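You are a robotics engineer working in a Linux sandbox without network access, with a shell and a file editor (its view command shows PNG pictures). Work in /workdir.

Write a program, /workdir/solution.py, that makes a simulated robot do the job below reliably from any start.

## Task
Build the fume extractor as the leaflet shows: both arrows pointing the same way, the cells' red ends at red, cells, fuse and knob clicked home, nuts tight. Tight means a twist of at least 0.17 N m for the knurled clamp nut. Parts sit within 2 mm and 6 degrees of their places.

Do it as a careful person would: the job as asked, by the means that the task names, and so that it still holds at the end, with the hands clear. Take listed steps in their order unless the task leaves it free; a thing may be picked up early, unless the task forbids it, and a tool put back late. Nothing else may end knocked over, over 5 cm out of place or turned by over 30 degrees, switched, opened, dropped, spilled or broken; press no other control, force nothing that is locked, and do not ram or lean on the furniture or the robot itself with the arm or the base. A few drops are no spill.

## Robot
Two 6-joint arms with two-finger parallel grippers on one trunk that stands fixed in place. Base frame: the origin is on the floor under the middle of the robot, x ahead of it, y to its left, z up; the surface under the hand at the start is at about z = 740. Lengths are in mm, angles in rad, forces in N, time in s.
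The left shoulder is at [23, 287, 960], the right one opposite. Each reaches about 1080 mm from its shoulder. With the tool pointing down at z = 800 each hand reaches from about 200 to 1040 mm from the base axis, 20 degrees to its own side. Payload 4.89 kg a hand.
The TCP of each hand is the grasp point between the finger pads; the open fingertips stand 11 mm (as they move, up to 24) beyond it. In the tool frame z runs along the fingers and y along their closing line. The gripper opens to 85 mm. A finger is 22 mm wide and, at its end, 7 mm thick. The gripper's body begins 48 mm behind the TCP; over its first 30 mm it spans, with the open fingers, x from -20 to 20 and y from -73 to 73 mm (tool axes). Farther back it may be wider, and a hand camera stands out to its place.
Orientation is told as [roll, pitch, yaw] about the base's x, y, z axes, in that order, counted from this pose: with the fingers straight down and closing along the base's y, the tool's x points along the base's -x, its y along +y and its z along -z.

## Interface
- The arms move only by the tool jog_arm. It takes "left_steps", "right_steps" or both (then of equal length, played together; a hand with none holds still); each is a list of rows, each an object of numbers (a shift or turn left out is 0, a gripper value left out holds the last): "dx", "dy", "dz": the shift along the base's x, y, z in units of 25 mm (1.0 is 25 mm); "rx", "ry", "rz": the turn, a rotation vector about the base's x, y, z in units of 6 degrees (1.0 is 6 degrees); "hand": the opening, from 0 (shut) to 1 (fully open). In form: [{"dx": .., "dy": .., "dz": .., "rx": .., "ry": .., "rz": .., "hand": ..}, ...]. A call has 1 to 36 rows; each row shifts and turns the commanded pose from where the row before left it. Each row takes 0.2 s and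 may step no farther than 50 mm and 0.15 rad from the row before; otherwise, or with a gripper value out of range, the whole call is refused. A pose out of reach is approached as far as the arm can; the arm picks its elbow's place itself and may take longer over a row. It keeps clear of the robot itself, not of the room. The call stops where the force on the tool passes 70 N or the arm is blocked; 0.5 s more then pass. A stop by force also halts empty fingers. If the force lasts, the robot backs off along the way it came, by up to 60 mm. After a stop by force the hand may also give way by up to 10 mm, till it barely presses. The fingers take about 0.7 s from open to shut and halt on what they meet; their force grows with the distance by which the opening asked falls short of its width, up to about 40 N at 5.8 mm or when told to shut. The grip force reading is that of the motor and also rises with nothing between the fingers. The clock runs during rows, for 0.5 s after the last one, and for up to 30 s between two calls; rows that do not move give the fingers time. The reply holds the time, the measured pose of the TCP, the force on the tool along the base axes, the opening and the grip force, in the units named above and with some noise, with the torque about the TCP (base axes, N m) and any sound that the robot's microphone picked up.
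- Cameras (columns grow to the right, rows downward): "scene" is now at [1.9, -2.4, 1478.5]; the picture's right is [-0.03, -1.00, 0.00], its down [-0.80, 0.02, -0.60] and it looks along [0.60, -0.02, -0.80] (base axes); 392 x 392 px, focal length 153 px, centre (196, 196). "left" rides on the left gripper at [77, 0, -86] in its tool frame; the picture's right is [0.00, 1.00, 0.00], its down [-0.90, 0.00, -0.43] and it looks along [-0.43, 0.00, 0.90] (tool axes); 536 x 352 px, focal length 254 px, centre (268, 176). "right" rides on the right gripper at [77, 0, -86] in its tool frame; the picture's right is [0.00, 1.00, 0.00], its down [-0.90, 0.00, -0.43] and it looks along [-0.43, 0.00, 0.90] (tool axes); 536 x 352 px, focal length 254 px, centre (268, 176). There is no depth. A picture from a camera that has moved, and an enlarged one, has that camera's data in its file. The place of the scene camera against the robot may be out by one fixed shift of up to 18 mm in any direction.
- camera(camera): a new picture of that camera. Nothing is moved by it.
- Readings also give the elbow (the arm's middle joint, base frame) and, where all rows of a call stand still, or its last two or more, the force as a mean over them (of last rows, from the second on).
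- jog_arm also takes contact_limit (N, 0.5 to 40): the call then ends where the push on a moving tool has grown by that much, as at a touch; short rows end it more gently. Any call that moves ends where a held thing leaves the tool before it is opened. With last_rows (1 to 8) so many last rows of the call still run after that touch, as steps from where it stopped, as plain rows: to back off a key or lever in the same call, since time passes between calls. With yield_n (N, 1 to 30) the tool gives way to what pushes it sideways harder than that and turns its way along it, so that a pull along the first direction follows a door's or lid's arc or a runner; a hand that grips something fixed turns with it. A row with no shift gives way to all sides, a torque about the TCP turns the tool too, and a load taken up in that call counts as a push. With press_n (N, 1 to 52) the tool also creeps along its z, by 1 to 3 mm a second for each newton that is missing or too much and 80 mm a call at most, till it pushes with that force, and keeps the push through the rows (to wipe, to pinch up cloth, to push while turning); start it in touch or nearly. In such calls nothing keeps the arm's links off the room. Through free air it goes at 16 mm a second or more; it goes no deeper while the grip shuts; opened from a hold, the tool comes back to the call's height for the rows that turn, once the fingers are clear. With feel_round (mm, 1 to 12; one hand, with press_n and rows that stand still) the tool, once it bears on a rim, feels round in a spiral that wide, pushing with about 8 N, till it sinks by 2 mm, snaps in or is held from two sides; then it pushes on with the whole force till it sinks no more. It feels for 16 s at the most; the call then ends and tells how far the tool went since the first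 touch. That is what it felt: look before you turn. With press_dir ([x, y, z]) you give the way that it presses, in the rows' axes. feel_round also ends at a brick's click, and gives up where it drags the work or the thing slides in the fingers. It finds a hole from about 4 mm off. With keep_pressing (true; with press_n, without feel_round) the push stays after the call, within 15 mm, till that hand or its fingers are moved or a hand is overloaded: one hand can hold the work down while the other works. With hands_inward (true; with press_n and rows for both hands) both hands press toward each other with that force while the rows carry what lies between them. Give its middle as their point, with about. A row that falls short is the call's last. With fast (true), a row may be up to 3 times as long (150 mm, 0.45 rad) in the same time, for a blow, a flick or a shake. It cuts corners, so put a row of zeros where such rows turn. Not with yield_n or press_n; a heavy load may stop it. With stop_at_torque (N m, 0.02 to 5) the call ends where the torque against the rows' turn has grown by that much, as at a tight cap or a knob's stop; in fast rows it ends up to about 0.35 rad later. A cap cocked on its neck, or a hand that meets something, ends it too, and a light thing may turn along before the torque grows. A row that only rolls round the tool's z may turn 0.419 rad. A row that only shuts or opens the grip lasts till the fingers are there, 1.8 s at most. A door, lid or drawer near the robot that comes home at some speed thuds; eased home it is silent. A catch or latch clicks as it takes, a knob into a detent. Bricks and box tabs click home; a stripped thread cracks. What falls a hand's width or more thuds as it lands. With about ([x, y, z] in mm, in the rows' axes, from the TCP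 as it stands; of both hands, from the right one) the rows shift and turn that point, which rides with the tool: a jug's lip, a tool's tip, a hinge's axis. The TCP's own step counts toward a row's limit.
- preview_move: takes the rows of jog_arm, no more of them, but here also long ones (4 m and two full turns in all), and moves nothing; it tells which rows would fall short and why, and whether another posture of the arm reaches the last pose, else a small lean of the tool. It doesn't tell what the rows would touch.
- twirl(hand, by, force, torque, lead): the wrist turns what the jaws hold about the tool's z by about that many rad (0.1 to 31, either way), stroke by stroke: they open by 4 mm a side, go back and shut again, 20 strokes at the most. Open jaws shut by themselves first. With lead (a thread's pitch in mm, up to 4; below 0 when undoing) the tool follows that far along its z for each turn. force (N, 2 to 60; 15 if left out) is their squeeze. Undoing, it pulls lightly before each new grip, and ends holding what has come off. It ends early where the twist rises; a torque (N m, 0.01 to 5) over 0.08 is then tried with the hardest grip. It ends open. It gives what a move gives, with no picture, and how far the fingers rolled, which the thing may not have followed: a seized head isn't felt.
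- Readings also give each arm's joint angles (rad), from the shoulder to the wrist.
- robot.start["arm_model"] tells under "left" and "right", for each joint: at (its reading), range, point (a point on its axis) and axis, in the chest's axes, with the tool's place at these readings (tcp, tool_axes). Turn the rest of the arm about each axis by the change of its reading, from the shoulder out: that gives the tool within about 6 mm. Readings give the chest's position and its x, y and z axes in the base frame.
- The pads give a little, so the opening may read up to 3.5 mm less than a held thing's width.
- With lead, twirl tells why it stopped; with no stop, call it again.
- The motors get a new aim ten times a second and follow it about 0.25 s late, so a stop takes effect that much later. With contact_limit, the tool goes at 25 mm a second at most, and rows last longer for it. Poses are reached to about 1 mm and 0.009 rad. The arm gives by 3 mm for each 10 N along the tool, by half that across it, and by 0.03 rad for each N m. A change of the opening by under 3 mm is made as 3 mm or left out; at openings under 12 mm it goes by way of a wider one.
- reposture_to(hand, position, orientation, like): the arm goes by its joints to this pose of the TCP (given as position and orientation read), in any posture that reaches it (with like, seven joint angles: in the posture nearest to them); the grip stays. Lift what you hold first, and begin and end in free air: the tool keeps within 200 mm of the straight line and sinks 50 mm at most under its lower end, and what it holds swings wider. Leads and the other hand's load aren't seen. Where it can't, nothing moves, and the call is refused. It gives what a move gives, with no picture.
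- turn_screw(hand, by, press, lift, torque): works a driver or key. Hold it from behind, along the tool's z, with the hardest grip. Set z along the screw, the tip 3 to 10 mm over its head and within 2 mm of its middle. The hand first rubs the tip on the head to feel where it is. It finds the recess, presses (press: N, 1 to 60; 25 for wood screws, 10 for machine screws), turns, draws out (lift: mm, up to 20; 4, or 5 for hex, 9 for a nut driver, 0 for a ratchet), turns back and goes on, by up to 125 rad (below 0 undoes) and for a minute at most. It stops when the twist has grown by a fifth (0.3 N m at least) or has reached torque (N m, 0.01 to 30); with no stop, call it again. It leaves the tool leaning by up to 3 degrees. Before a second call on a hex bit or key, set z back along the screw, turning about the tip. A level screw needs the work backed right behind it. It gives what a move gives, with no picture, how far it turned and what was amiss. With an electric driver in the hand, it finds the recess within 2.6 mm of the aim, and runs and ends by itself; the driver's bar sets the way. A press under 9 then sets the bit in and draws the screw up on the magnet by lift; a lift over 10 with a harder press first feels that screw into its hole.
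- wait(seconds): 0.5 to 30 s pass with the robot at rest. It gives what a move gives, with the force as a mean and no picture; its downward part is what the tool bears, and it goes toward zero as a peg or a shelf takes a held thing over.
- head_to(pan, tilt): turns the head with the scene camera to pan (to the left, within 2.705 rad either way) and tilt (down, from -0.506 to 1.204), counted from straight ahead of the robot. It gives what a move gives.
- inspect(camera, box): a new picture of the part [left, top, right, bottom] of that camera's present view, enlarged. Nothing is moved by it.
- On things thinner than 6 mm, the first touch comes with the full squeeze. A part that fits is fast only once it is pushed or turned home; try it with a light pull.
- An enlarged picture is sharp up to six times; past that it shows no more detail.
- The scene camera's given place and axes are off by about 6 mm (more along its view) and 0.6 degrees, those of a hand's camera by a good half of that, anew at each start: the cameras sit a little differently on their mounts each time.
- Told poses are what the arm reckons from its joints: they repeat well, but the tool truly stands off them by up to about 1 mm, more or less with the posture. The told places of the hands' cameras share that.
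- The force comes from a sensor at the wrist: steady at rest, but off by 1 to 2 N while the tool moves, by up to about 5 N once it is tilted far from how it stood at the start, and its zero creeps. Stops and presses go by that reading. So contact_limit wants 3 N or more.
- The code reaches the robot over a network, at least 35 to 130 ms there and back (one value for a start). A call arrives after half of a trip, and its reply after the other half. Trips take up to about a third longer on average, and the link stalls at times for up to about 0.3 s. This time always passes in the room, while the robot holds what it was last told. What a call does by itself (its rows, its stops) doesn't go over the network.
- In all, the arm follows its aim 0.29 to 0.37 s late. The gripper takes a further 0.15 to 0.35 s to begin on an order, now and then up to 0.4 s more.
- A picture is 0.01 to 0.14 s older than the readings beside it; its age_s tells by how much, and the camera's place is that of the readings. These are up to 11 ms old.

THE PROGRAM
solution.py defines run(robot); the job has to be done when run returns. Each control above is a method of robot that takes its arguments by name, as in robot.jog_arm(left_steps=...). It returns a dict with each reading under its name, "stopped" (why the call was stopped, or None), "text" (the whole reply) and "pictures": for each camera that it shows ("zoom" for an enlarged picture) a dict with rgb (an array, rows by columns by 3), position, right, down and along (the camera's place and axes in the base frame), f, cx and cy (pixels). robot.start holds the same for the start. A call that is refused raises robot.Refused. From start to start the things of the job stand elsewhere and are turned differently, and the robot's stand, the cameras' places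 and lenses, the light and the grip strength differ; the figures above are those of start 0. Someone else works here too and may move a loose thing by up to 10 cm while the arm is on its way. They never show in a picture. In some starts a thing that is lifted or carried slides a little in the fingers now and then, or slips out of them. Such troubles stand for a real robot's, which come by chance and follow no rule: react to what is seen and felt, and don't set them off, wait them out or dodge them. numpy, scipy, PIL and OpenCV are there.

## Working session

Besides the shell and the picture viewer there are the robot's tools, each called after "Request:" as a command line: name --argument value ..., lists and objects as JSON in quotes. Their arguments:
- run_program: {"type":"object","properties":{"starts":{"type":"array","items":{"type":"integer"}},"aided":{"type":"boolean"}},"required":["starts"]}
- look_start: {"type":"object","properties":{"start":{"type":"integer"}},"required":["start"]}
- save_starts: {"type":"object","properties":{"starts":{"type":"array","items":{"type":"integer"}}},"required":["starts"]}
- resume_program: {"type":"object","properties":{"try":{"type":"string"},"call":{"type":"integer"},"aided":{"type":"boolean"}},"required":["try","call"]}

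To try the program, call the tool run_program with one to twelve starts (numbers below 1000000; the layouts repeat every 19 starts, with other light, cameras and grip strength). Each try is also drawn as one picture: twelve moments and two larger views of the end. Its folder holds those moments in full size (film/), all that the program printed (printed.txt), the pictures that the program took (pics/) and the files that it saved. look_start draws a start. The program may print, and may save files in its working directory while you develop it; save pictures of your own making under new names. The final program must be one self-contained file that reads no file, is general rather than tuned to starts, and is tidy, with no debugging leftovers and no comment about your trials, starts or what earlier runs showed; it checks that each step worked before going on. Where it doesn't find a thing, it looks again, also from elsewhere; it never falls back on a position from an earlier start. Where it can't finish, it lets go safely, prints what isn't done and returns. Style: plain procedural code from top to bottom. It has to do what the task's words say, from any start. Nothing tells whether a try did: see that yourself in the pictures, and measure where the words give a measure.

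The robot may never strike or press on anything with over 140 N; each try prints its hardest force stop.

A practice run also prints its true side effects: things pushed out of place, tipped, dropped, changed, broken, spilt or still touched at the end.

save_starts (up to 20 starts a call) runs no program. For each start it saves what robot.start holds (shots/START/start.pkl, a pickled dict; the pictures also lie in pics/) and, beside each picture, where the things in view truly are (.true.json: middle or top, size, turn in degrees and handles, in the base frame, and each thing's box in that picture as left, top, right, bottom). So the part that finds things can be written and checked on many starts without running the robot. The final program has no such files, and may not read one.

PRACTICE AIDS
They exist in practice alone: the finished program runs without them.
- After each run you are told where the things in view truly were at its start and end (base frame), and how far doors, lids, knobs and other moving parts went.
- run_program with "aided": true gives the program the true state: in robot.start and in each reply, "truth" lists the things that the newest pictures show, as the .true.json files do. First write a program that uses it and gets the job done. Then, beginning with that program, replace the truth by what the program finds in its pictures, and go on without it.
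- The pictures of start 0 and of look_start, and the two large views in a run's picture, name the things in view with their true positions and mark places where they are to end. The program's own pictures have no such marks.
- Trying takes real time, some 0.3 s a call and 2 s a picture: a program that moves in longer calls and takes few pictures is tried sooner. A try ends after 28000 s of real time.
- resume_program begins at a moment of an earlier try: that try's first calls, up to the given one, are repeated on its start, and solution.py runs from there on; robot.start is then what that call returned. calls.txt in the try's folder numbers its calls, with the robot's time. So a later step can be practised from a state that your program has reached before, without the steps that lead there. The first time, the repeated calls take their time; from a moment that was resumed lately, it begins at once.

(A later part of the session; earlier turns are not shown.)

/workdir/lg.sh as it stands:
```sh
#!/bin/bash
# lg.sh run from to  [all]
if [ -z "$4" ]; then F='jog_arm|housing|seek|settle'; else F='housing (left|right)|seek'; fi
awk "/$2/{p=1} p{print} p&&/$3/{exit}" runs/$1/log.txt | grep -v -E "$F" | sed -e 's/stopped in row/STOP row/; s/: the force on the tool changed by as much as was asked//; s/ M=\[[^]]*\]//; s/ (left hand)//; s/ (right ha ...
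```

```bash
cd /workdir; for s in 38 40 42 44 49 52; do echo == $s; grep -E 'heard|TWIRL' runs/017_start$s/log.txt | sed -e 's/ M=\[[^]]*\]//' | awk '{ $0=substr($0,1,40) " ... " substr($0,length($0)-130); print}' ; done | cut -c1-220
```

```text
== 38
[ 643.1 c408]    jog_arm 7 {'press_n': 1 ... 7 {'press_n': 16, 'press_dir': [0, 0, -1]} r p=[-26.5  36.7  49.8] o=[-0.2  0.   0.2] F=[-1.4, -1.5, 15.9] w=0.0 g=23.8 heard: snap
[ 720.6 c450]    jog_arm 9 {'contact_lim ... =[-0.3, 0.6, -0.6] w=18.4 g=34.7 heard: snap | stopped in row 9 (right hand): the force on the tool changed by as much as was asked
[ 811.6 c508]    jog_arm 7 {'press_n': 2 ... {'press_n': 26, 'press_dir': [0, 0, -1]} l p=[-49.6 -27.7  58.2] o=[ -0.4  -0.5 -90.4] F=[-9.4, 5.1, 26.1] w=4.8 g=30.9 heard: snap
[ 874.5 c542]    jog_arm 7 {'press_n': 1 ... ess_n': 16, 'press_dir': [0, 0, -1]} l p=[-49.6 -58.   52.1] o=[   0.5    0.3 -119.9] F=[-4.1, 3.1, 16.8] w=19.6 g=34.2 heard: snap
[1200.7 c675] TWIRL {'stopped': None, 't ... [1200.7 c675] TWIRL {'stopped': None, 'time': 1200.7, 'fingers rolled': 18.326, 'strokes': 7}
[1263.9 c676] TWIRL {'stopped': None, 't ... [1263.9 c676] TWIRL {'stopped': None, 'time': 1263.9, 'fingers rolled': 15.882, 'strokes': 6}
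[1288.0 c677] TWIRL {'stopped': 'the twi ... 77] TWIRL {'stopped': 'the twist at the wrist rose to the torque asked for', 'time': 1288.0, 'fingers rolled': 1.361, 'strokes': 3}
[1509.0 c757] TWIRL {'stopped': None, 't ... [1509.0 c757] TWIRL {'stopped': None, 'time': 1509.0, 'fingers rolled': 18.151, 'strokes': 7}
[1572.2 c758] TWIRL {'stopped': None, 't ... [1572.2 c758] TWIRL {'stopped': None, 'time': 1572.2, 'fingers rolled': 15.708, 'strokes': 6}
[1597.2 c759] TWIRL {'stopped': 'the twi ... 59] TWIRL {'stopped': 'the twist at the wrist rose to the torque asked for', 'time': 1597.2, 'fingers rolled': 1.763, 'strokes': 3}
== 40
[ 602.6 c382]    jog_arm 7 {'press_n': 1 ... 7 {'press_n': 16, 'press_dir': [0, 0, -1]} r p=[-27.6  36.5  49.6] o=[ 0.1 -0.1 -0.1] F=[-3.4, -2.7, 17.0] w=0.0 g=32.4 heard: snap
[ 671.1 c419]    jog_arm 8 {'contact_lim ... F=[1.3, -0.2, 0.7] w=18.0 g=41.8 heard: snap | stopped in row 7 (right hand): the force on the tool changed by as much as was asked
[ 802.1 c487]    jog_arm 7 {'press_n': 2 ... {'press_n': 26, 'press_dir': [0, 0, -1]} l p=[-48.5 -28.4  67.6] o=[  0.1  -0.4 -45.1] F=[-3.5, 3.6, 26.6] w=0.0 g=31.8 heard: snap
[ 870.5 c536]    jog_arm 7 {'press_n': 1 ... ess_n': 16, 'press_dir': [0, 0, -1]} l p=[-50.2 -59.1  53.2] o=[  -0.2    1.5 -119.9] F=[-4.3, 2.8, 14.5] w=19.7 g=42.4 heard: snap
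[1066.2 c616] TWIRL {'stopped': None, 't ... [1066.2 c616] TWIRL {'stopped': None, 'time': 1066.2, 'fingers rolled': 18.326, 'strokes': 7}
[1129.1 c617] TWIRL {'stopped': None, 't ... [1129.1 c617] TWIRL {'stopped': None, 'time': 1129.1, 'fingers rolled': 15.708, 'strokes': 6}
[1156.1 c618] TWIRL {'stopped': 'the twi ... 18] TWIRL {'stopped': 'the twist at the wrist rose to the torque asked for', 'time': 1156.1, 'fingers rolled': 2.025, 'strokes': 3}
[1287.3 c653] TWIRL {'stopped': None, 't ... [1287.3 c653] TWIRL {'stopped': None, 'time': 1287.3, 'fingers rolled': 18.151, 'strokes': 7}
[1350.8 c654] TWIRL {'stopped': None, 't ... [1350.8 c654] TWIRL {'stopped': None, 'time': 1350.8, 'fingers rolled': 15.708, 'strokes': 6}
[1374.5 c655] TWIRL {'stopped': 'the twi ... 55] TWIRL {'stopped': 'the twist at the wrist rose to the torque asked for', 'time': 1374.5, 'fingers rolled': 1.396, 'strokes': 3}
== 42
[ 373.7 c226]    jog_arm 12  l p=[-36.7  ... .8] o=[  0.1   0.1 -55.7] F=[-0.1, -1.0, 0.0] w=0.0 g=29.8 heard: thud | stopped in row 5 (left hand): the held thing left the tool
[ 959.3 c558]    jog_arm 7 {'press_n': 1 ... 7 {'press_n': 16, 'press_dir': [0, 0, -1]} r p=[-27.1  36.5  49.6] o=[ 0.   0.1 -0.1] F=[-2.0, -1.9, 15.5] w=0.0 g=27.0 heard: snap
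[1033.5 c595]    jog_arm 9 {'contact_lim ... F=[0.8, -0.1, 2.0] w=17.9 g=36.9 heard: snap | stopped in row 9 (right hand): the force on the tool changed by as much as was asked
[1185.6 c683]    jog_arm 7 {'press_n': 2 ... 7 {'press_n': 26, 'press_dir': [0, 0, -1]} r p=[-49.2 -27.7  67.6] o=[-0.1 -0.5 44.9] F=[-3.8, -1.4, 25.1] w=0.0 g=26.8 heard: snap
[1274.7 c733]    jog_arm 7 {'press_n': 2 ... 7 {'press_n': 26, 'press_dir': [0, 0, -1]} r p=[-49.5 -57.9  64.5] o=[-0.3 -0.4 45.3] F=[-3.2, -3.3, 25.7] w=0.0 g=27.0 heard: snap
[1475.3 c816] TWIRL {'stopped': None, 't ... [1475.3 c816] TWIRL {'stopped': None, 'time': 1475.3, 'fingers rolled': 18.151, 'strokes': 7}
[1540.1 c817] TWIRL {'stopped': None, 't ... [1540.1 c817] TWIRL {'stopped': None, 'time': 1540.1, 'fingers rolled': 15.708, 'strokes': 6}
[1566.5 c818] TWIRL {'stopped': 'the twi ... 18] TWIRL {'stopped': 'the twist at the wrist rose to the torque asked for', 'time': 1566.5, 'fingers rolled': 2.129, 'strokes': 3}
[1796.6 c910] TWIRL {'stopped': None, 't ... [1796.6 c910] TWIRL {'stopped': None, 'time': 1796.6, 'fingers rolled': 15.376, 'strokes': 7}
[1860.5 c911] TWIRL {'stopped': None, 't ... [1860.5 c911] TWIRL {'stopped': None, 'time': 1860.5, 'fingers rolled': 15.708, 'strokes': 6}
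[1897.5 c912] TWIRL {'stopped': 'the twi ... 12] TWIRL {'stopped': 'the twist at the wrist rose to the torque asked for', 'time': 1897.5, 'fingers rolled': 4.625, 'strokes': 4}
== 44
[ 568.6 c362]    jog_arm 7 {'press_n': 1 ... rm 7 {'press_n': 16, 'press_dir': [0, 0, -1]} r p=[-27.5  35.6  49.9] o=[0.1 0.1 0.2] F=[-1.8, -2.5, 16.0] w=0.0 g=27.3 heard: snap
[ 646.9 c409]    jog_arm 8 {'contact_lim ...  F=[0.4, 0.1, 2.4] w=18.0 g=37.0 heard: snap | stopped in row 8 (right hand): the force on the tool changed by as much as was asked
[ 736.7 c460]    jog_arm 7 {'press_n': 2 ... 7 {'press_n': 26, 'press_dir': [0, 0, -1]} r p=[-48.7 -27.5  67.4] o=[ 0.1 -0.6 45. ] F=[-2.8, -1.0, 26.7] w=0.0 g=27.0 heard: snap
[ 826.1 c506]    jog_arm 7 {'press_n': 2 ... 7 {'press_n': 26, 'press_dir': [0, 0, -1]} r p=[-49.8 -57.5  64.4] o=[ 0.1 -0.4 45. ] F=[-3.4, -3.5, 27.5] w=0.0 g=26.7 heard: snap
[1021.6 c589] TWIRL {'stopped': None, 't ... [1021.6 c589] TWIRL {'stopped': None, 'time': 1021.6, 'fingers rolled': 18.326, 'strokes': 7}
[1084.8 c590] TWIRL {'stopped': None, 't ... [1084.8 c590] TWIRL {'stopped': None, 'time': 1084.8, 'fingers rolled': 15.708, 'strokes': 6}
[1111.6 c591] TWIRL {'stopped': 'the twi ... 91] TWIRL {'stopped': 'the twist at the wrist rose to the torque asked for', 'time': 1111.6, 'fingers rolled': 2.112, 'strokes': 3}
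[1244.6 c639] TWIRL {'stopped': None, 't ... [1244.6 c639] TWIRL {'stopped': None, 'time': 1244.6, 'fingers rolled': 18.326, 'strokes': 7}
[1307.2 c640] TWIRL {'stopped': None, 't ... [1307.2 c640] TWIRL {'stopped': None, 'time': 1307.2, 'fingers rolled': 15.708, 'strokes': 6}
[1331.4 c641] TWIRL {'stopped': 'the twi ... 41] TWIRL {'stopped': 'the twist at the wrist rose to the torque asked for', 'time': 1331.4, 'fingers rolled': 1.344, 'strokes': 3}
== 49
[ 619.9 c370]    jog_arm 7 {'press_n': 1 ... 7 {'press_n': 16, 'press_dir': [0, 0, -1]} r p=[-27.1  35.8  49.7] o=[ 0.2  0.  -0.2] F=[-1.3, -1.7, 15.4] w=0.0 g=27.7 heard: snap
[ 700.7 c422]    jog_arm 9 {'contact_lim ...  c422]    jog_arm 9 {'contact_limit': 4} r p=[-67.5  36.7  35.1] o=[-20.4  -0.1  89.9] F=[1.2, -1.1, 6.8] w=18.0 g=38.0 heard: snap
[ 793.0 c481]    jog_arm 7 {'press_n': 2 ... 7 {'press_n': 26, 'press_dir': [0, 0, -1]} r p=[-48.2 -26.9  67.9] o=[ 0.2 -0.3 -0.2] F=[-4.1, -2.5, 25.8] w=0.0 g=27.6 heard: snap
[ 849.9 c515]    jog_arm 7 {'press_n': 1 ... press_n': 16, 'press_dir': [0, 0, -1]} r p=[-49.7 -58.5  51.3] o=[  0.2  -2.2 -60.1] F=[-3.8, -2.2, 16.5] w=19.6 g=37.8 heard: snap
[1033.0 c594] TWIRL {'stopped': None, 't ... [1033.0 c594] TWIRL {'stopped': None, 'time': 1033.0, 'fingers rolled': 18.151, 'strokes': 7}
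[1095.3 c595] TWIRL {'stopped': None, 't ... [1095.3 c595] TWIRL {'stopped': None, 'time': 1095.3, 'fingers rolled': 15.708, 'strokes': 6}
[1120.5 c596] TWIRL {'stopped': 'the twi ... 96] TWIRL {'stopped': 'the twist at the wrist rose to the torque asked for', 'time': 1120.5, 'fingers rolled': 2.042, 'strokes': 3}
[1309.9 c666] TWIRL {'stopped': None, 't ... [1309.9 c666] TWIRL {'stopped': None, 'time': 1309.9, 'fingers rolled': 15.376, 'strokes': 7}
[1372.8 c667] TWIRL {'stopped': None, 't ... [1372.8 c667] TWIRL {'stopped': None, 'time': 1372.8, 'fingers rolled': 15.708, 'strokes': 6}
[1408.4 c668] TWIRL {'stopped': 'the twi ... 68] TWIRL {'stopped': 'the twist at the wrist rose to the torque asked for', 'time': 1408.4, 'fingers rolled': 4.503, 'strokes': 4}
== 52
[ 678.0 c422]    jog_arm 7 {'press_n': 1 ...  7 {'press_n': 16, 'press_dir': [0, 0, -1]} l p=[-27.5  36.5  50. ] o=[-0.1 -0.3  0.3] F=[-4.2, 1.8, 16.0] w=0.0 g=22.5 heard: snap
[ 757.6 c461]    jog_arm 9 {'contact_lim ... =[-1.0, -0.1, -0.4] w=17.9 g=31.5 heard: snap | stopped in row 9 (left hand): the force on the tool changed by as much as was asked
[ 910.1 c556]    jog_arm 7 {'press_n': 2 ... {'press_n': 26, 'press_dir': [0, 0, -1]} l p=[-48.8 -28.3  67.9] o=[  0.   -0.6 -45. ] F=[-3.3, 3.2, 25.1] w=0.0 g=22.0 heard: snap
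[ 974.9 c600]    jog_arm 7 {'press_n': 1 ... 7 {'press_n': 16, 'press_dir': [0, 0, -1]} l p=[-50.6 -60.5  51.7] o=[ 0.5 -5.7 59.7] F=[-3.7, 3.3, 14.3] w=19.8 g=32.0 heard: snap
[1202.0 c714] TWIRL {'stopped': None, 't ... [1202.0 c714] TWIRL {'stopped': None, 'time': 1202.0, 'fingers rolled': 18.326, 'strokes': 7}
[1265.6 c715] TWIRL {'stopped': None, 't ... [1265.6 c715] TWIRL {'stopped': None, 'time': 1265.6, 'fingers rolled': 15.708, 'strokes': 6}
[1291.2 c716] TWIRL {'stopped': 'the twi ... 16] TWIRL {'stopped': 'the twist at the wrist rose to the torque asked for', 'time': 1291.2, 'fingers rolled': 2.094, 'strokes': 3}
[1419.6 c750] TWIRL {'stopped': None, 't ... [1419.6 c750] TWIRL {'stopped': None, 'time': 1419.6, 'fingers rolled': 18.675, 'strokes': 7}
[1484.8 c751] TWIRL {'stopped': None, 't ... [1484.8 c751] TWIRL {'stopped': None, 'time': 1484.8, 'fingers rolled': 15.708, 'strokes': 6}
[1509.2 c752] TWIRL {'stopped': 'the twi ... 52] TWIRL {'stopped': 'the twist at the wrist rose to the torque asked for', 'time': 1509.2, 'fingers rolled': 1.361, 'strokes': 3}
```

```bash
cd /workdir; W=170 ./lg.sh 017_start42 '======= outlet guard' '======= done inlet guard' | cut -c1-170 | head -150
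```

```text
[ 341.4 c213] ======= outlet guard
[ 341.4 c213] >> study wire guard
[ 355.3 c217] recognise wire guard 2 w 0.78 sup 0.78 col 1.00 n 490 at [-79.44 159.48  30.24] up [-0. -0.  1.] 0.7s o071_r_wire_guard.jpg
[ 355.3 c217] recognise wire guard 2 w 0.78 sup 0.78 col 1.00 n 490 at [-79.44 159.48  30.25] up [-0. -0.  1.] 3.7s o072_r_wire_guard.jpg
[ 355.3 c217] << study True
[ 355.3 c217] plan wire guard 0.7s cost 30.2 left hold 0/6 take 3.2 short 0 wide 15
[ 355.3 c217] >> take wire guard
[ 370.3 c224] << take True
[ 370.3 c224] >> put_in wire guard
[ 373.7 c226] << put_in False
[ 373.7 c226] >> put_down wire guard
[ 376.6 c228] << put_down None
[ 376.6 c228] >> survey wire guard
[ 415.7 c257] << survey None
[ 415.7 c257] >> study wire guard
[ 425.0 c261] recognise wire guard 2 w 0.74 sup 0.74 col 1.00 n 724 at [ 66.55 159.04  29.98] up [ 0.   -0.01  1.  ] 0.8s o093_r_wire_guard.jpg
[ 425.0 c261] recognise wire guard 2 w 0.74 sup 0.74 col 1.00 n 724 at [ 66.55 159.04  29.98] up [ 0.   -0.01  1.  ] 3.5s o094_r_wire_guard.jpg
[ 425.0 c261] << study True
[ 425.0 c261] plan wire guard 0.3s cost 30.3 left hold 0/6 take 3.2 short 0 wide 15
[ 425.0 c261] >> take wire guard
[ 440.0 c268] << take True
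[ 440.0 c268] >> put_in wire guard
[ 446.5 c274] hold True change in tool [ 0.41  0.11  0.04  0.14 -0.21  0.07]
[ 446.5 c274] >> line_up 
[ 450.5 c279] hold True change in tool [-0.16  0.02  0.21  0.05  0.02  0.07]
[ 450.5 c279] << line_up True
[ 450.5 c279] >> sink 
[ 459.4 c282] << sink 9.973984732082727
[ 462.9 c284] << put_in True
[ 462.9 c284] >> study wire guard
[ 469.7 c289] recognise wire guard 2 w 0.66 sup 0.80 col 0.82 n 356 at [ 32.21 -64.08  34.1 ] up [0. 0. 1.] 2.7s o101_r_wire_guard.jpg
[ 469.7 c289] recognise wire guard 2 w 0.71 sup 0.83 col 0.86 n 539 at [ 32.2  -64.43  34.42] up [-0.01  0.    1.  ] 8.9s o102_r_wire_guard.jpg
[ 469.7 c289] << study True
[ 469.7 c290] ======= done outlet guard True [ 0.33 -0.42  0.52]
[ 469.7 c290] ======= inlet guard
[ 469.7 c290] >> study wire guard
[ 482.5 c294] recognise wire guard 2 w 0.41 sup 0.41 col 1.00 n 671 at [-76.57 176.95  29.09] up [-0.43 -0.01  0.9 ] 1.7s o104_r_wire_guard.jpg
[ 482.5 c294] recognise wire guard 2 w 0.37 sup 0.39 col 0.96 n 569 at [-83.34 153.66  17.79] up [-0.09  0.    1.  ] 7.5s o105_r_wire_guard.jpg
[ 494.9 c298] recognise wire guard 2 w 0.27 sup 0.28 col 0.96 n 580 at [-78.75 168.82  24.85] up [-0.62 -0.15  0.77] 0.7s o107_r_wire_guard.jpg
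[ 494.9 c298] recognise wire guard 2 w 0.41 sup 0.41 col 0.99 n 601 at [-83.17 162.91  25.48] up [-0.08  0.01  1.  ] 4.7s o108_r_wire_guard.jpg
[ 494.9 c298] << study False
[ 494.9 c298] >> survey wire guard
[ 536.3 c327] << survey None
[ 536.3 c327] >> study wire guard
[ 545.0 c331] recognise wire guard 2 w 0.34 sup 0.34 col 1.00 n 583 at [-91.14 154.01  25.28] up [ 0.09 -0.55  0.83] 0.9s o128_r_wire_guard.jpg
[ 545.0 c331] recognise wire guard 2 w 0.44 sup 0.44 col 1.00 n 457 at [-83.14 161.39  11.63] up [ 0.11 -0.    0.99] 3.8s o129_r_wire_guard.jpg
[ 557.9 c335] recognise wire guard 2 w 0.50 sup 0.56 col 0.90 n 365 at [-82.37 153.41  -5.35] up [0.12 0.32 0.94] 0.9s o131_r_wire_guard.jpg
[ 557.9 c335] recognise wire guard 2 w 0.43 sup 0.44 col 0.99 n 241 at [-74.81 156.45 -16.01] up [ 0.19 -0.03  0.98] 3.3s o132_r_wire_guard.jpg
[ 557.9 c335] << study False
[ 557.9 c335] >> survey wire guard
[ 625.1 c376] << survey None
[ 625.1 c376] >> study wire guard
[ 632.6 c380] recognise wire guard 2 w 0.28 sup 0.28 col 1.00 n 419 at [-85.92 163.13  17.63] up [ 0.03 -0.58  0.82] 1.8s o156_r_wire_guard.jpg
[ 632.6 c380] recognise wire guard 2 w 0.35 sup 0.35 col 1.00 n 313 at [-66.84 157.73  -0.58] up [-0.14 -0.59  0.79] 4.5s o157_r_wire_guard.jpg
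[ 644.2 c384] recognise wire guard 2 w 0.44 sup 0.46 col 0.97 n 203 at [-64.59 158.81 -14.89] up [-0.   -0.35  0.94] 1.6s o159_r_wire_guard.jpg
[ 644.2 c384] recognise wire guard 2 w 0.33 sup 0.33 col 0.99 n 345 at [-66.04 153.6   -3.19] up [-0.19 -0.56  0.81] 4.7s o160_r_wire_guard.jpg
[ 644.2 c384] << study False
[ 644.2 c384] >> survey wire guard
[ 676.3 c405] << survey None
[ 676.3 c405] >> study wire guard
[ 684.2 c409] recognise wire guard 2 w 0.44 sup 0.44 col 0.99 n 517 at [-83.2  154.47  11.3 ] up [ 0.15 -0.04  0.99] 0.8s o175_r_wire_guard.jpg
[ 684.2 c409] recognise wire guard 2 w 0.38 sup 0.39 col 0.98 n 656 at [-84.61 150.27  27.98] up [ 0.02 -0.01  1.  ] 5.5s o176_r_wire_guard.jpg
[ 696.4 c413] recognise wire guard 2 w 0.46 sup 0.46 col 1.00 n 272 at [-83.43 153.46  -6.64] up [-0.02  0.    1.  ] 0.7s o178_r_wire_guard.jpg
[ 696.4 c413] recognise wire guard 2 w 0.52 sup 0.52 col 1.00 n 319 at [-82.76 154.14  -9.21] up [ 0.15 -0.02  0.99] 4.5s o179_r_wire_guard.jpg
[ 696.4 c413] << study True
[ 696.4 c413] plan wire guard 0.7s cost 49.6 left hold 1/6 take 24.1 short 10 wide 15
[ 696.4 c413] >> take wire guard
[ 713.6 c421] << take False
[ 713.6 c421] >> study wire guard
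[ 722.7 c426] recognise wire guard 2 w 0.24 sup 0.36 col 0.67 n 166 at [-74.79 160.18 -18.76] up [ 0.33 -0.12  0.94] 0.6s o182_r_wire_guard.jpg
[ 722.7 c426] recognise wire guard 2 w 0.53 sup 0.53 col 1.00 n 191 at [-82.88 164.68 -18.76] up [-0.11 -0.01  0.99] 5.8s o183_r_wire_guard.jpg
[ 722.7 c426] << study True
[ 722.7 c426] plan wire guard 1.3s cost 53.2 left hold 0/6 take 21.7 short 9 wide 15
[ 722.7 c426] >> take wire guard
[ 738.6 c434] << take False
[ 738.6 c434] >> survey wire guard
[ 782.8 c466] << survey None
[ 782.8 c466] >> study wire guard
[ 798.0 c471] recognise wire guard 2 w 0.62 sup 0.83 col 0.74 n 834 at [-35.99 128.24  12.58] up [0.03 0.94 0.34] 0.8s o205_r_wire_guard.jpg
[ 798.0 c471] recognise wire guard 2 w 0.62 sup 0.83 col 0.74 n 834 at [-35.99 128.24  12.58] up [0.03 0.94 0.34] 6.6s o206_r_wire_guard.jpg
[ 798.0 c471] << study True
[ 798.0 c471] plan wire guard 0.7s cost 88.7 left hold 5/6 take 10.5 short 0 wide 72
[ 798.0 c471] >> take wire guard
[ 819.9 c480] << take True
[ 819.9 c480] >> put_in wire guard
[ 828.6 c486] hold True change in tool [ 0.16  0.82  0.67  0.23 -2.26 -0.71]
[ 828.6 c486] >> line_up 
[ 833.1 c491] hold True change in tool [ 0.02 -0.06  0.    0.07  0.04  0.02]
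[ 837.4 c496] hold True change in tool [ 0.14  0.04 -0.2  -0.05  0.02 -0.02]
[ 841.6 c501] hold True change in tool [ 0.04 -0.01 -0.08  0.1   0.02  0.05]
[ 841.6 c501] << line_up True
[ 841.6 c501] >> sink 
[ 850.3 c504] << sink 17.937489087644053
[ 852.9 c506] << put_in True
[ 852.9 c506] >> study wire guard
[ 861.4 c510] recognise wire guard 2 w 0.70 sup 0.83 col 0.85 n 385 at [32.9  62.19 35.01] up [-0. -0.  1.] 0.7s o217_r_wire_guard.jpg
[ 861.4 c510] recognise wire guard 2 w 0.70 sup 0.83 col 0.85 n 385 at [32.9  62.19 35.01] up [-0. -0.  1.] 3.5s o218_r_wire_guard.jpg
[ 861.4 c510] << study True
[ 861.4 c511] ======= done inlet guard True [0.66 0.17 0.26]
```

```bash
cd /workdir; sed -n '/c224\]/,/c290\]/p' runs/017_start42/log.txt | grep -E 'seek|jog_arm 12|c22[4-8]' | cut -c1-200 | head -50; cat mont.py; ls runs/017_start42/o10[3-8]* runs/017_start42/o20[0-6]*
```

```text
[ 370.3 c224]    jog_arm 4  l p=[-79.3 159.5  91. ] o=[  0.4   0.  -89.8] F=[-0.1, -0.8, -0.4] M=[0.12, -0.02, 0.0] w=2.9 g=32.1 
[ 370.3 c224] << take True
[ 370.3 c224] >> put_in wire guard
[ 372.1 c225]    jog_arm 3  l p=[-78.7 159.5 165.7] o=[  0.4   0.  -89.8] F=[-0.4, -0.1, -0.4] M=[0.0, -0.04, -0.01] w=2.9 g=31.8 
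[ 373.7 c226]    jog_arm 12  l p=[-36.7  75.2 165.8] o=[  0.1   0.1 -55.7] F=[-0.1, -1.0, 0.0] M=[0.12, -0.01, 0.01] w=0.0 g=29.8 heard: thud | stopped in row 5 (left hand): the held thing left the to
[ 373.7 c226] << put_in False
[ 373.7 c226] >> put_down wire guard
[ 375.4 c227]    jog_arm 1  l p=[-36.7  75.1 165.6] o=[  0.1   0.  -55.7] F=[-0.1, -0.6, -0.3] M=[0.07, 0.01, 0.02] w=12.0 g=0.1 
[ 376.6 c228]    jog_arm 2  l p=[-37.   75.1 180.1] o=[  0.1  -0.1 -55.7] F=[0.2, 0.0, -0.6] M=[0.0, 0.02, -0.01] w=12.0 g=0.1 
[ 376.6 c228] << put_down None
[ 376.6 c228] >> survey wire guard
[ 380.0 c229]    jog_arm 12  l p=[-160.   400.3  401.9] o=[  0.  -34.7 -68. ] F=[0.8, -1.4, -0.1] M=[0.17, 0.07, 0.0] w=85.2 g=0.1 
[ 382.8 c232] seek cell w 0.77 sup 0.89 col 0.87 n 172 at [ -37.58 -159.89   11.9 ] up [-0.04 -0.02  1.  ] o074_s_cell.jpg
[ 382.8 c233] seek cell w 0.80 sup 0.92 col 0.87 n 166 at [ -77.57 -160.08   12.66] up [ 0.26 -0.02  0.97] o075_s_cell.jpg
[ 382.8 c234] seek cover w 0.86 sup 0.71 col 1.00 n 410 at [  49.36 -173.91   20.75] up [ 0.02 -0.01  1.  ] o076_s_cover.jpg
[ 382.8 c235] seek knob w 0.67 sup 0.78 col 0.87 n 194 at [-124.01  -91.97    7.64] up [ 0.02 -0.05  1.  ] o077_s_knob.jpg
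[ 382.8 c236] seek knob w 0.68 sup 0.77 col 0.89 n 198 at [-123.87  -92.07    7.89] up [ 0.03 -0.05  1.  ] o078_s_knob.jpg
[ 382.8 c237] seek fuse w 0.59 sup 0.87 col 0.67 n 155 at [-160.57  -45.82   -3.4 ] up [ 1.   -0.04  0.  ] o079_s_fuse.jpg
[ 382.8 c238] seek fuse w 0.74 sup 0.89 col 0.82 n 158 at [-162.14  -43.71   -7.43] up [ 1.   -0.03 -0.01] o080_s_fuse.jpg
[ 382.8 c239] seek nut w 0.99 sup 0.99 col 1.00 n 166 at [-218.83 -190.95   -2.09] up [-0.  0.  1.] o081_s_nut.jpg
[ 382.8 c240] seek nut w 0.95 sup 0.95 col 1.00 n 213 at [-165.8  -144.59    1.38] up [0.99 0.15 0.  ] o082_s_nut.jpg
[ 382.8 c241] seek wire guard w 0.22 sup 0.44 col 1.00 n 272 at [ -20.52 -172.03   30.81] up [0.08 0.01 1.  ] 
[ 382.8 c242] seek wire guard w 0.41 sup 0.81 col 1.00 n 262 at [-113.9  -222.9    21.61] up [ 0.13 -0.05  0.99] o083_s_wire_guard.jpg
[ 382.8 c243] seek wire guard w 0.19 sup 0.20 col 0.97 n 429 at [-114.62  -81.48   12.56] up [-0.04  0.99 -0.1 ] 
[ 382.8 c244] seek wire guard w 0.42 sup 0.89 col 0.95 n 245 at [-144.59 -115.41   18.8 ] up [0.01 0.33 0.94] o084_s_wire_guard.jpg
[ 400.6 c247] seek knob w 0.74 sup 0.78 col 0.95 n 196 at [-123.98  -91.47    8.47] up [-0.01  0.02  1.  ] o085_s_knob.jpg
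[ 400.6 c248] seek wire guard w 0.63 sup 0.63 col 1.00 n 270 at [-81.29 138.7   30.83] up [ 0.08 -0.28  0.96] o086_s_wire_guard.jpg
[ 400.6 c249] seek wire guard w 0.38 sup 0.76 col 1.00 n 164 at [-154.09  169.69   27.88] up [-0.01 -0.09  1.  ] o087_s_wire_guard.jpg
[ 400.6 c250] seek wire guard w 0.35 sup 0.70 col 1.00 n 402 at [-153.29 -167.86   29.33] up [ 0.16 -0.09  0.98] o088_s_wire_guard.jpg
[ 400.6 c251] seek wire guard w 0.07 sup 0.14 col 1.00 n 424 at [ 68.91 121.53  30.  ] up [-0.    0.01  1.  ] 
[ 400.6 c252] seek wire guard w 0.35 sup 0.69 col 1.00 n 402 at [-153.28 -142.09   29.96] up [ 0.   -0.08  1.  ] o089_s_wire_guard.jpg
[ 415.7 c256] seek wire guard w 0.76 sup 0.76 col 1.00 n 319 at [ 66.44 158.92  30.  ] up [-0.  0.  1.] o090_s_wire_guard.jpg
[ 415.7 c257] seek wire guard w 0.77 sup 0.77 col 1.00 n 229 at [-79.62 164.67  33.82] up [-0.23  0.18  0.96] o091_s_wire_guard.jpg
[ 420.9 c258]    jog_arm 12  l p=[ 38.  160.6 135.5] o=[ -0.2 -15.2   0.1] F=[0.7, -0.7, -0.1] M=[0.09, 0.1, 0.04] w=85.2 g=0.1 
[ 445.1 c270]    jog_arm 12  l p=[ 31.1 -63.1 164.4] o=[0. 0. 0.] F=[0.2, 0.5, 0.0] M=[-0.09, 0.05, 0.0] w=2.9 g=31.8 
import sys
from PIL import Image, ImageDraw
def mont(out,files,cols=3,scale=1):
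    ims=[Image.open(f).convert('RGB') for f in files]
    w=int(max(i.width for i in ims)*scale); h=int(max(i.height for i in ims)*scale)
    rows=(len(ims)+cols-1)//cols
    W=Image.new('RGB',(w*cols,h*rows))
    for k,(im,f) in enumerate(zip(ims,files)):
        if scale!=1: im=im.resize((int(im.width*scale),int(im.height*scale)),Image.LANCZOS)
        d=ImageDraw.Draw(im); d.text((3,3),'/'.join(f.split('/')[-3:])[-45:],fill=(255,255,0))
        W.paste(im,((k%cols)*w,(k//cols)*h))
    W.save(out)
if __name__=='__main__':
    mont(sys.argv[1],sys.argv[4:],int(sys.argv[2]),float(sys.argv[3]))
runs/017_start42/o103_wire_guard.jpg
runs/017_start42/o104_r_wire_guard.jpg
runs/017_start42/o105_r_wire_guard.jpg
runs/017_start42/o106_wire_guard.jpg
runs/017_start42/o107_r_wire_guard.jpg
runs/017_start42/o108_r_wire_guard.jpg
runs/017_start42/o200_s_wire_guard.jpg
runs/017_start42/o201_s_wire_guard.jpg
runs/017_start42/o202_s_wire_guard.jpg
runs/017_start42/o203_s_wire_guard.jpg
runs/017_start42/o204_wire_guard.jpg
runs/017_start42/o205_r_wire_guard.jpg
runs/017_start42/o206_r_wire_guard.jpg
```

```bash
cd /workdir; r=runs/017_start42; python3 mont.py /tmp/m.jpg 2 0.6 $r/o091* $r/o104* $r/o203* $r/o205*; sed -n '/c434\]/,/c471\]/p' $r/log.txt | grep -E 'seek wire' | cut -c1-200; grep -E 'seek wire' $r/log.txt | awk '{print $2,$7,$15,$16,$17,$18}' | sed -n 12,70p | tr '\n' ';'
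```

```text
[ 745.0 c446] seek wire guard w 0.30 sup 0.61 col 1.00 n 283 at [-112.53 -220.97   21.55] up [-0.2   0.02  0.98] o193_s_wire_guard.jpg
[ 745.0 c447] seek wire guard w 0.44 sup 0.88 col 1.00 n 246 at [-144.05 -113.44   20.45] up [0.1  0.33 0.94] o194_s_wire_guard.jpg
[ 745.0 c448] seek wire guard w 0.42 sup 0.84 col 1.00 n 242 at [  -5.92 -163.99   38.58] up [ 0.11 -0.09  0.99] o195_s_wire_guard.jpg
[ 759.8 c452] seek wire guard w 0.40 sup 0.40 col 1.00 n 409 at [-87.86 146.09  31.65] up [ 0.02 -0.09  1.  ] o197_s_wire_guard.jpg
[ 759.8 c453] seek wire guard w 0.56 sup 0.61 col 0.91 n 260 at [-81.93 138.46  32.22] up [ 0.15 -0.28  0.95] o198_s_wire_guard.jpg
[ 759.8 c454] seek wire guard w 0.38 sup 0.77 col 1.00 n 166 at [-154.18  168.74   28.03] up [-0.19 -0.09  0.98] o199_s_wire_guard.jpg
[ 759.8 c455] seek wire guard w 0.34 sup 0.72 col 0.95 n 165 at [-154.13 -168.21   29.32] up [ 0.   -0.09  1.  ] o200_s_wire_guard.jpg
[ 759.8 c456] seek wire guard w 0.13 sup 0.13 col 1.00 n 377 at [-56.48 224.91  27.37] up [-0.1   0.17  0.98] 
[ 774.2 c460] seek wire guard w 0.46 sup 0.73 col 0.64 n 267 at [-76.21 164.05  31.35] up [-0.23  0.17  0.96] o201_s_wire_guard.jpg
[ 774.2 c461] seek wire guard w 0.73 sup 0.73 col 1.00 n 235 at [-72.07 165.39  34.49] up [-0.05  0.16  0.99] o202_s_wire_guard.jpg
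[ 782.8 c465] seek wire guard w 0.20 sup 0.22 col 1.00 n 370 at [-101.31  117.66   31.05] up [ 0.08 -0.05  1.  ] 
[ 782.8 c466] seek wire guard w 0.75 sup 0.88 col 0.85 n 407 at [-36.43 129.12  12.12] up [0.03 0.94 0.34] o203_s_wire_guard.jpg
415.7 w at [ 66.44 158.92;415.7 w at [-79.62 164.67 33.82];504.7 w at [-109.98 -221.1 28.78];504.7 w at [-144.93 -112.78 18.67];504.7 w at [ -2.51 -174.58;520.6 w at [-64.41 143.6 34.06];520.6 w at [-81.66 136.92 32.32];520.6 w at [-153.91 168.87 27.72];520.6 w at [-61.09 226. 27.09];520.6 w at [-124.49 -174.59 27.92];520.6 w at [-153.9 -139.41 29.37];536.3 w at [-79.8 164.39 33.82];567.3 w at [-110.31 -221.52 22.07];567.3 w at [ -3.83 -171.23;567.3 w at [-144.74 -117.05 19.09];583.2 w at [-81.69 136.88 32.32];583.2 w at [-80.95 138.94 29.95];583.2 w at [-154.19 169.2 29.46];583.2 w at [-121.93 150.29 42.44];583.2 w at [-153.79 -169.81 28.73];583.2 w at [-63.14 226.16 26.58];599.8 w at [-92.91 167.17 30.64];599.8 w at [-79.74 164.79 33.8;608.5 w at [-73.31 -34.85 32.34];608.5 w at [-60.94 109.14 30.;608.5 w at [-22.26 84.41 37.64];608.5 w at [-118.44 116.2 30.;625.1 w at [-87.69 159.66 29.01];653.7 w at [-113.14 -222.51 22.9;653.7 w at [ -3.71 -172.22;653.7 w at [-145.12 -69.06 19.41];668.3 w at [-88.89 148.25 31.64];745.0 w at [-112.53 -220.97 21.55];745.0 w at [-144.05 -113.44 20.45];745.0 w at [ -5.92 -163.99;759.8 w at [-87.86 146.09 31.65];759.8 w at [-81.93 138.46 32.22];759.8 w at [-154.18 168.74 28.03];759.8 w at [-154.13 -168.21 29.32];759.8 w at [-56.48 224.91 27.37];774.2 w at [-76.21 164.05 31.35];774.2 w at [-72.07 165.39 34.49];782.8 w at [-101.31 117.66 31.05];782.8 w at [-36.43 129.12 12.12];
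```

View /tmp/m.jpg

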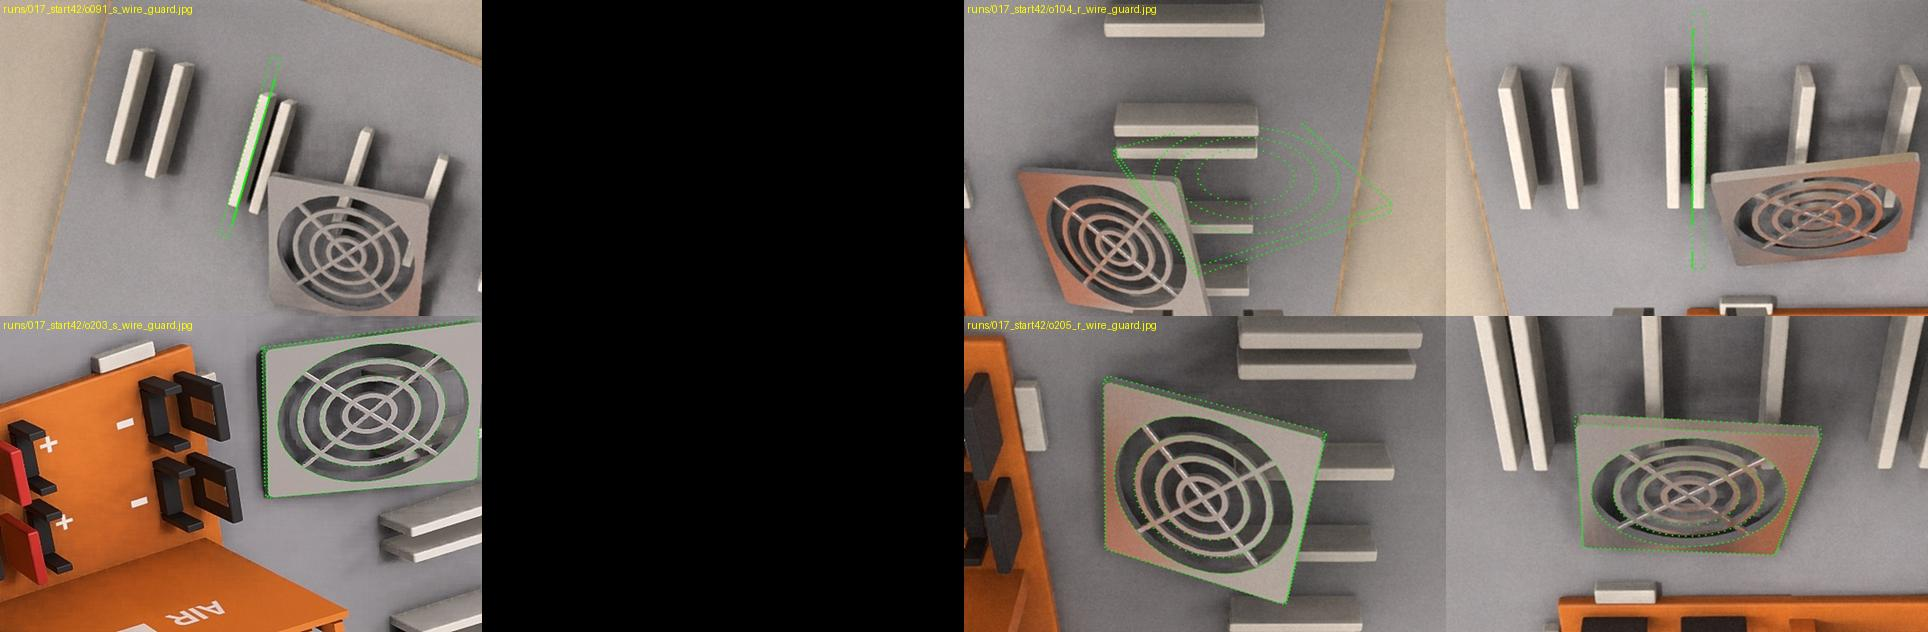

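```bash
cd /workdir; W=175 ./lg.sh 017_start52 '======= inner cell' '======= done inner cell' | head -50; echo; W=175 ./lg.sh 017_start42 '======= far nut' '======= done far nut' | head -60
```

```text
[ 505.8 c329] ======= inner cell
[ 505.8 c329] >> study cell
[ 520.3 c334] recognise cell 2 w 0.76 sup 0.87 col 0.87 n 359 at [ -78.11 -159.8    12.44] up [-0.05 -0.01  1.  ] 2.7s o109_r_cell.jpg
[ 520.3 c334] recognise cell 2 w 0.76 sup 0.88 col 0.87 n 359 at [ -78.14 -159.71   12.61] up [ 0.59 -0.    0.81] 5.6s o110_r_cell.jpg
[ 520.3 c334] << study True
[ 520.3 c334] plan cell 1.1s cost 15.4 right hold 1/6 take 2.9 short 0 wide 30
[ 520.3 c334] >> take cell
[ 540.0 c341] << take True
[ 540.0 c341] >> put_in cell
[ 541.7 c342] << put_in False
[ 541.7 c342] >> put_down cell
[ 544.5 c344] << put_down None
[ 544.5 c344] >> survey cell
[ 579.3 c374] << survey None
[ 579.3 c374] >> study cell
[ 593.5 c379] recognise cell 2 w 0.75 sup 0.88 col 0.85 n 369 at [   6.41 -137.88    8.37] up [-0.   -0.01  1.  ] 0.7s o127_r_cell.jpg
[ 593.5 c379] recognise cell 2 w 0.77 sup 0.88 col 0.87 n 369 at [   6.4  -137.88    8.37] up [-0.03 -0.01  1.  ] 5.7s o128_r_cell.jpg
[ 593.5 c379] << study True
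[ 593.5 c379] plan cell 2.6s cost 25.0 left hold 0/6 take 10.2 short 1 wide 24
[ 593.5 c379] >> take cell
[ 617.7 c387] << take True
[ 617.7 c387] >> put_in cell
[ 622.8 c393] hold True change in tool [ 0.55 -0.04 -0.74 -0.03  0.2  -0.26]
[ 622.8 c393] >> line_up 
[ 626.8 c398] hold True change in tool [ 0.08  0.06 -0.02 -0.   -0.08 -0.01]
[ 630.6 c403] hold True change in tool [-0.17 -0.03  0.22 -0.03 -0.14  0.03]
[ 630.6 c403] << line_up True
[ 630.6 c403] >> sink 
[ 637.1 c406] << sink 5.333998920985675
[ 639.6 c408] << put_in True
[ 639.6 c408] >> study cell
[ 648.8 c413] recognise cell 2 w 0.63 sup 0.89 col 0.71 n 342 at [-27.8   36.6   23.85] up [0.73 0.01 0.68] 1.4s o137_r_cell.jpg
[ 648.8 c413] recognise cell 2 w 0.64 sup 0.89 col 0.73 n 343 at [-27.77  36.67  23.74] up [0.48 0.01 0.88] 6.8s o138_r_cell.jpg
[ 661.7 c417] recognise cell 2 w 0.69 sup 0.92 col 0.75 n 341 at [-28.06  36.66  23.95] up [0.44 0.   0.9 ] 0.8s o140_r_cell.jpg
[ 661.7 c417] recognise cell 2 w 0.70 sup 0.92 col 0.76 n 341 at [-28.04  36.64  23.9 ] up [0.48 0.   0.88] 5.2s o141_r_cell.jpg
[ 661.7 c417] << study True
[ 661.7 c418] >> fasten cell
[ 675.8 c421] >> press 
[ 680.1 c423] << press True
[ 681.5 c424] << fasten None
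[ 681.5 c424] >> study cell
[ 688.3 c429] recognise cell 2 w 0.67 sup 0.92 col 0.73 n 314 at [-27.67  36.85  18.66] up [0.45 0.   0.89] 1.1s o143_r_cell.jpg
[ 688.3 c429] recognise cell 2 w 0.67 sup 0.92 col 0.73 n 314 at [-27.67  36.85  18.67] up [0.45 0.   0.89] 5.4s o144_r_cell.jpg
[ 701.6 c433] recognise cell 2 w 0.68 sup 0.94 col 0.73 n 314 at [-27.75  36.73  18.95] up [ 0.45 -0.    0.89] 0.7s o146_r_cell.jpg
[ 701.6 c433] recognise cell 2 w 0.68 sup 0.94 col 0.73 n 314 at [-27.75  36.73  18.95] up [ 0.45 -0.    0.89] 4.7s o147_r_cell.jpg
[ 701.6 c433] << study True
[ 701.6 c434] ======= done inner cell True [0.38 0.43 0.45]

[1577.7 c826] ======= far nut
[1577.7 c826] >> study nut
[1593.9 c831] recognise nut 2 w 0.88 sup 0.89 col 0.99 n 286 at [-166.11 -144.15    1.08] up [0.99 0.12 0.  ] 0.8s o325_r_nut.jpg
[1593.9 c831] recognise nut 2 w 0.88 sup 0.89 col 0.99 n 286 at [-166.11 -144.15    1.08] up [0.99 0.13 0.  ] 3.2s o326_r_nut.jpg
[1593.9 c831] << study True
[1593.9 c831] plan nut 0.1s None
[1593.9 c831] >> rearrange nut
[1593.9 c831] plan nut 1.1s cost 32.9 right hold 5/10 take 14.0 short 2 wide 35
[1593.9 c831] >> take nut
[1612.1 c838] << take True
[1612.1 c838] >> put_down nut
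[1623.3 c843] << put_down None
[1623.3 c843] << rearrange True
[1623.3 c843] >> study nut
[1632.0 c848] recognise nut 2 w 0.89 sup 0.89 col 1.00 n 325 at [-258.83 -100.2    -1.91] up [0. 0. 1.] 0.5s o329_r_nut.jpg
[1632.0 c848] recognise nut 2 w 0.89 sup 0.89 col 1.00 n 325 at [-258.83 -100.2    -1.91] up [ 0. -0.  1.] 2.2s o330_r_nut.jpg
[1632.0 c848] << study True
[1632.0 c848] plan nut 0.1s cost 6.0 left hold 0/10 take 2.0 short 0 wide 35
[1632.0 c848] >> take nut
[1654.1 c856] << take True
[1654.1 c856] >> put_in nut
[1660.4 c862] hold True change in tool [ 0.28  0.03 -0.69  0.11  0.27 -0.08]
[1660.4 c862] << put_in False
[1660.4 c862] >> put_down nut
[1674.5 c869] << put_down None
[1674.5 c869] >> study nut
[1686.3 c874] recognise nut 2 w 0.88 sup 0.89 col 0.99 n 318 at [-259.29  -99.81   -1.98] up [ 0. -0.  1.] 0.6s o335_r_nut.jpg
[1686.3 c874] recognise nut 2 w 0.86 sup 0.89 col 0.97 n 318 at [-259.29  -99.81   -1.98] up [0. 0. 1.] 2.8s o336_r_nut.jpg
[1686.3 c874] << study True
[1686.3 c874] plan nut 0.2s cost 6.0 left hold 1/10 take 2.0 short 0 wide 35
[1686.3 c874] >> take nut
[1709.7 c882] << take True
[1709.7 c882] >> put_in nut
[1716.0 c888] hold True change in tool [ 0.36  0.05 -0.6   0.07  0.42 -0.15]
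[1716.0 c888] >> line_up 
[1720.3 c893] hold True change in tool [ 0.03 -0.   -0.06  0.01 -0.04 -0.01]
[1723.9 c898] hold True change in tool [ 0.03 -0.01  0.02  0.   -0.12 -0.01]
[1727.8 c903] hold True change in tool [ 0.02  0.   -0.02  0.    0.05 -0.01]
[1731.6 c908] hold True change in tool [ 0.   -0.   -0.05 -0.    0.05 -0.01]
[1731.6 c908] << line_up True
[1731.6 c908] >> sink 
[1734.1 c909] << sink 4.908215064341292
[1734.1 c909] >> screw_down 
[1796.6 c910]    twirl 0 {'by': 24, 'torque': 0.24, 'lead': 0.8} l p=[ 71.7  57.7 102.6] o=[   0.4   -0.3 -160.2] F=[-0.2, -0.6, -0.7] w=34.5 g=0.2 fingers rolled: 15.376 | st
[1796.6 c910] TWIRL {'stopped': None, 'time': 1796.6, 'fingers rolled': 15.376, 'strokes': 7}
[1860.5 c911]    twirl 0 {'by': 24, 'torque': 0.24, 'lead': 0.8} l p=[ 71.4  57.1 101.3] o=[  -0.6   -0.6 -160.1] F=[0.1, -1.3, -0.1] w=34.5 g=0.1 fingers rolled: 15.708 | str
[1860.5 c911] TWIRL {'stopped': None, 'time': 1860.5, 'fingers rolled': 15.708, 'strokes': 6}
[1897.5 c912]    twirl 0 {'by': 24, 'torque': 0.24, 'lead': 0.8} l p=[ 72.1  57.3 100.5] o=[  0.    0.7 -22.5] F=[0.3, -0.8, 0.1] w=34.5 g=0.1 fingers rolled: 4.625 | strokes:
[1897.5 c912] TWIRL {'stopped': 'the twist at the wrist rose to the torque asked for', 'time': 1897.5, 'fingers rolled': 4.625, 'strokes': 4}
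[1897.5 c912] << screw_down True
[1899.9 c914] << put_in True
[1899.9 c914] >> study nut
[1907.2 c919] recognise nut 2 w 0.82 sup 0.88 col 0.94 n 318 at [71.98 56.47 77.84] up [-0.  0.  1.] 0.4s o349_r_nut.jpg
[1907.2 c919] recognise nut 2 w 0.85 sup 0.88 col 0.96 n 318 at [71.98 56.47 77.84] up [ 0. -0.  1.] 2.3s o350_r_nut.jpg
[1907.2 c919] << study True
[1907.2 c920] ======= done far nut True [ 0.65 -0.23  0.07]
```

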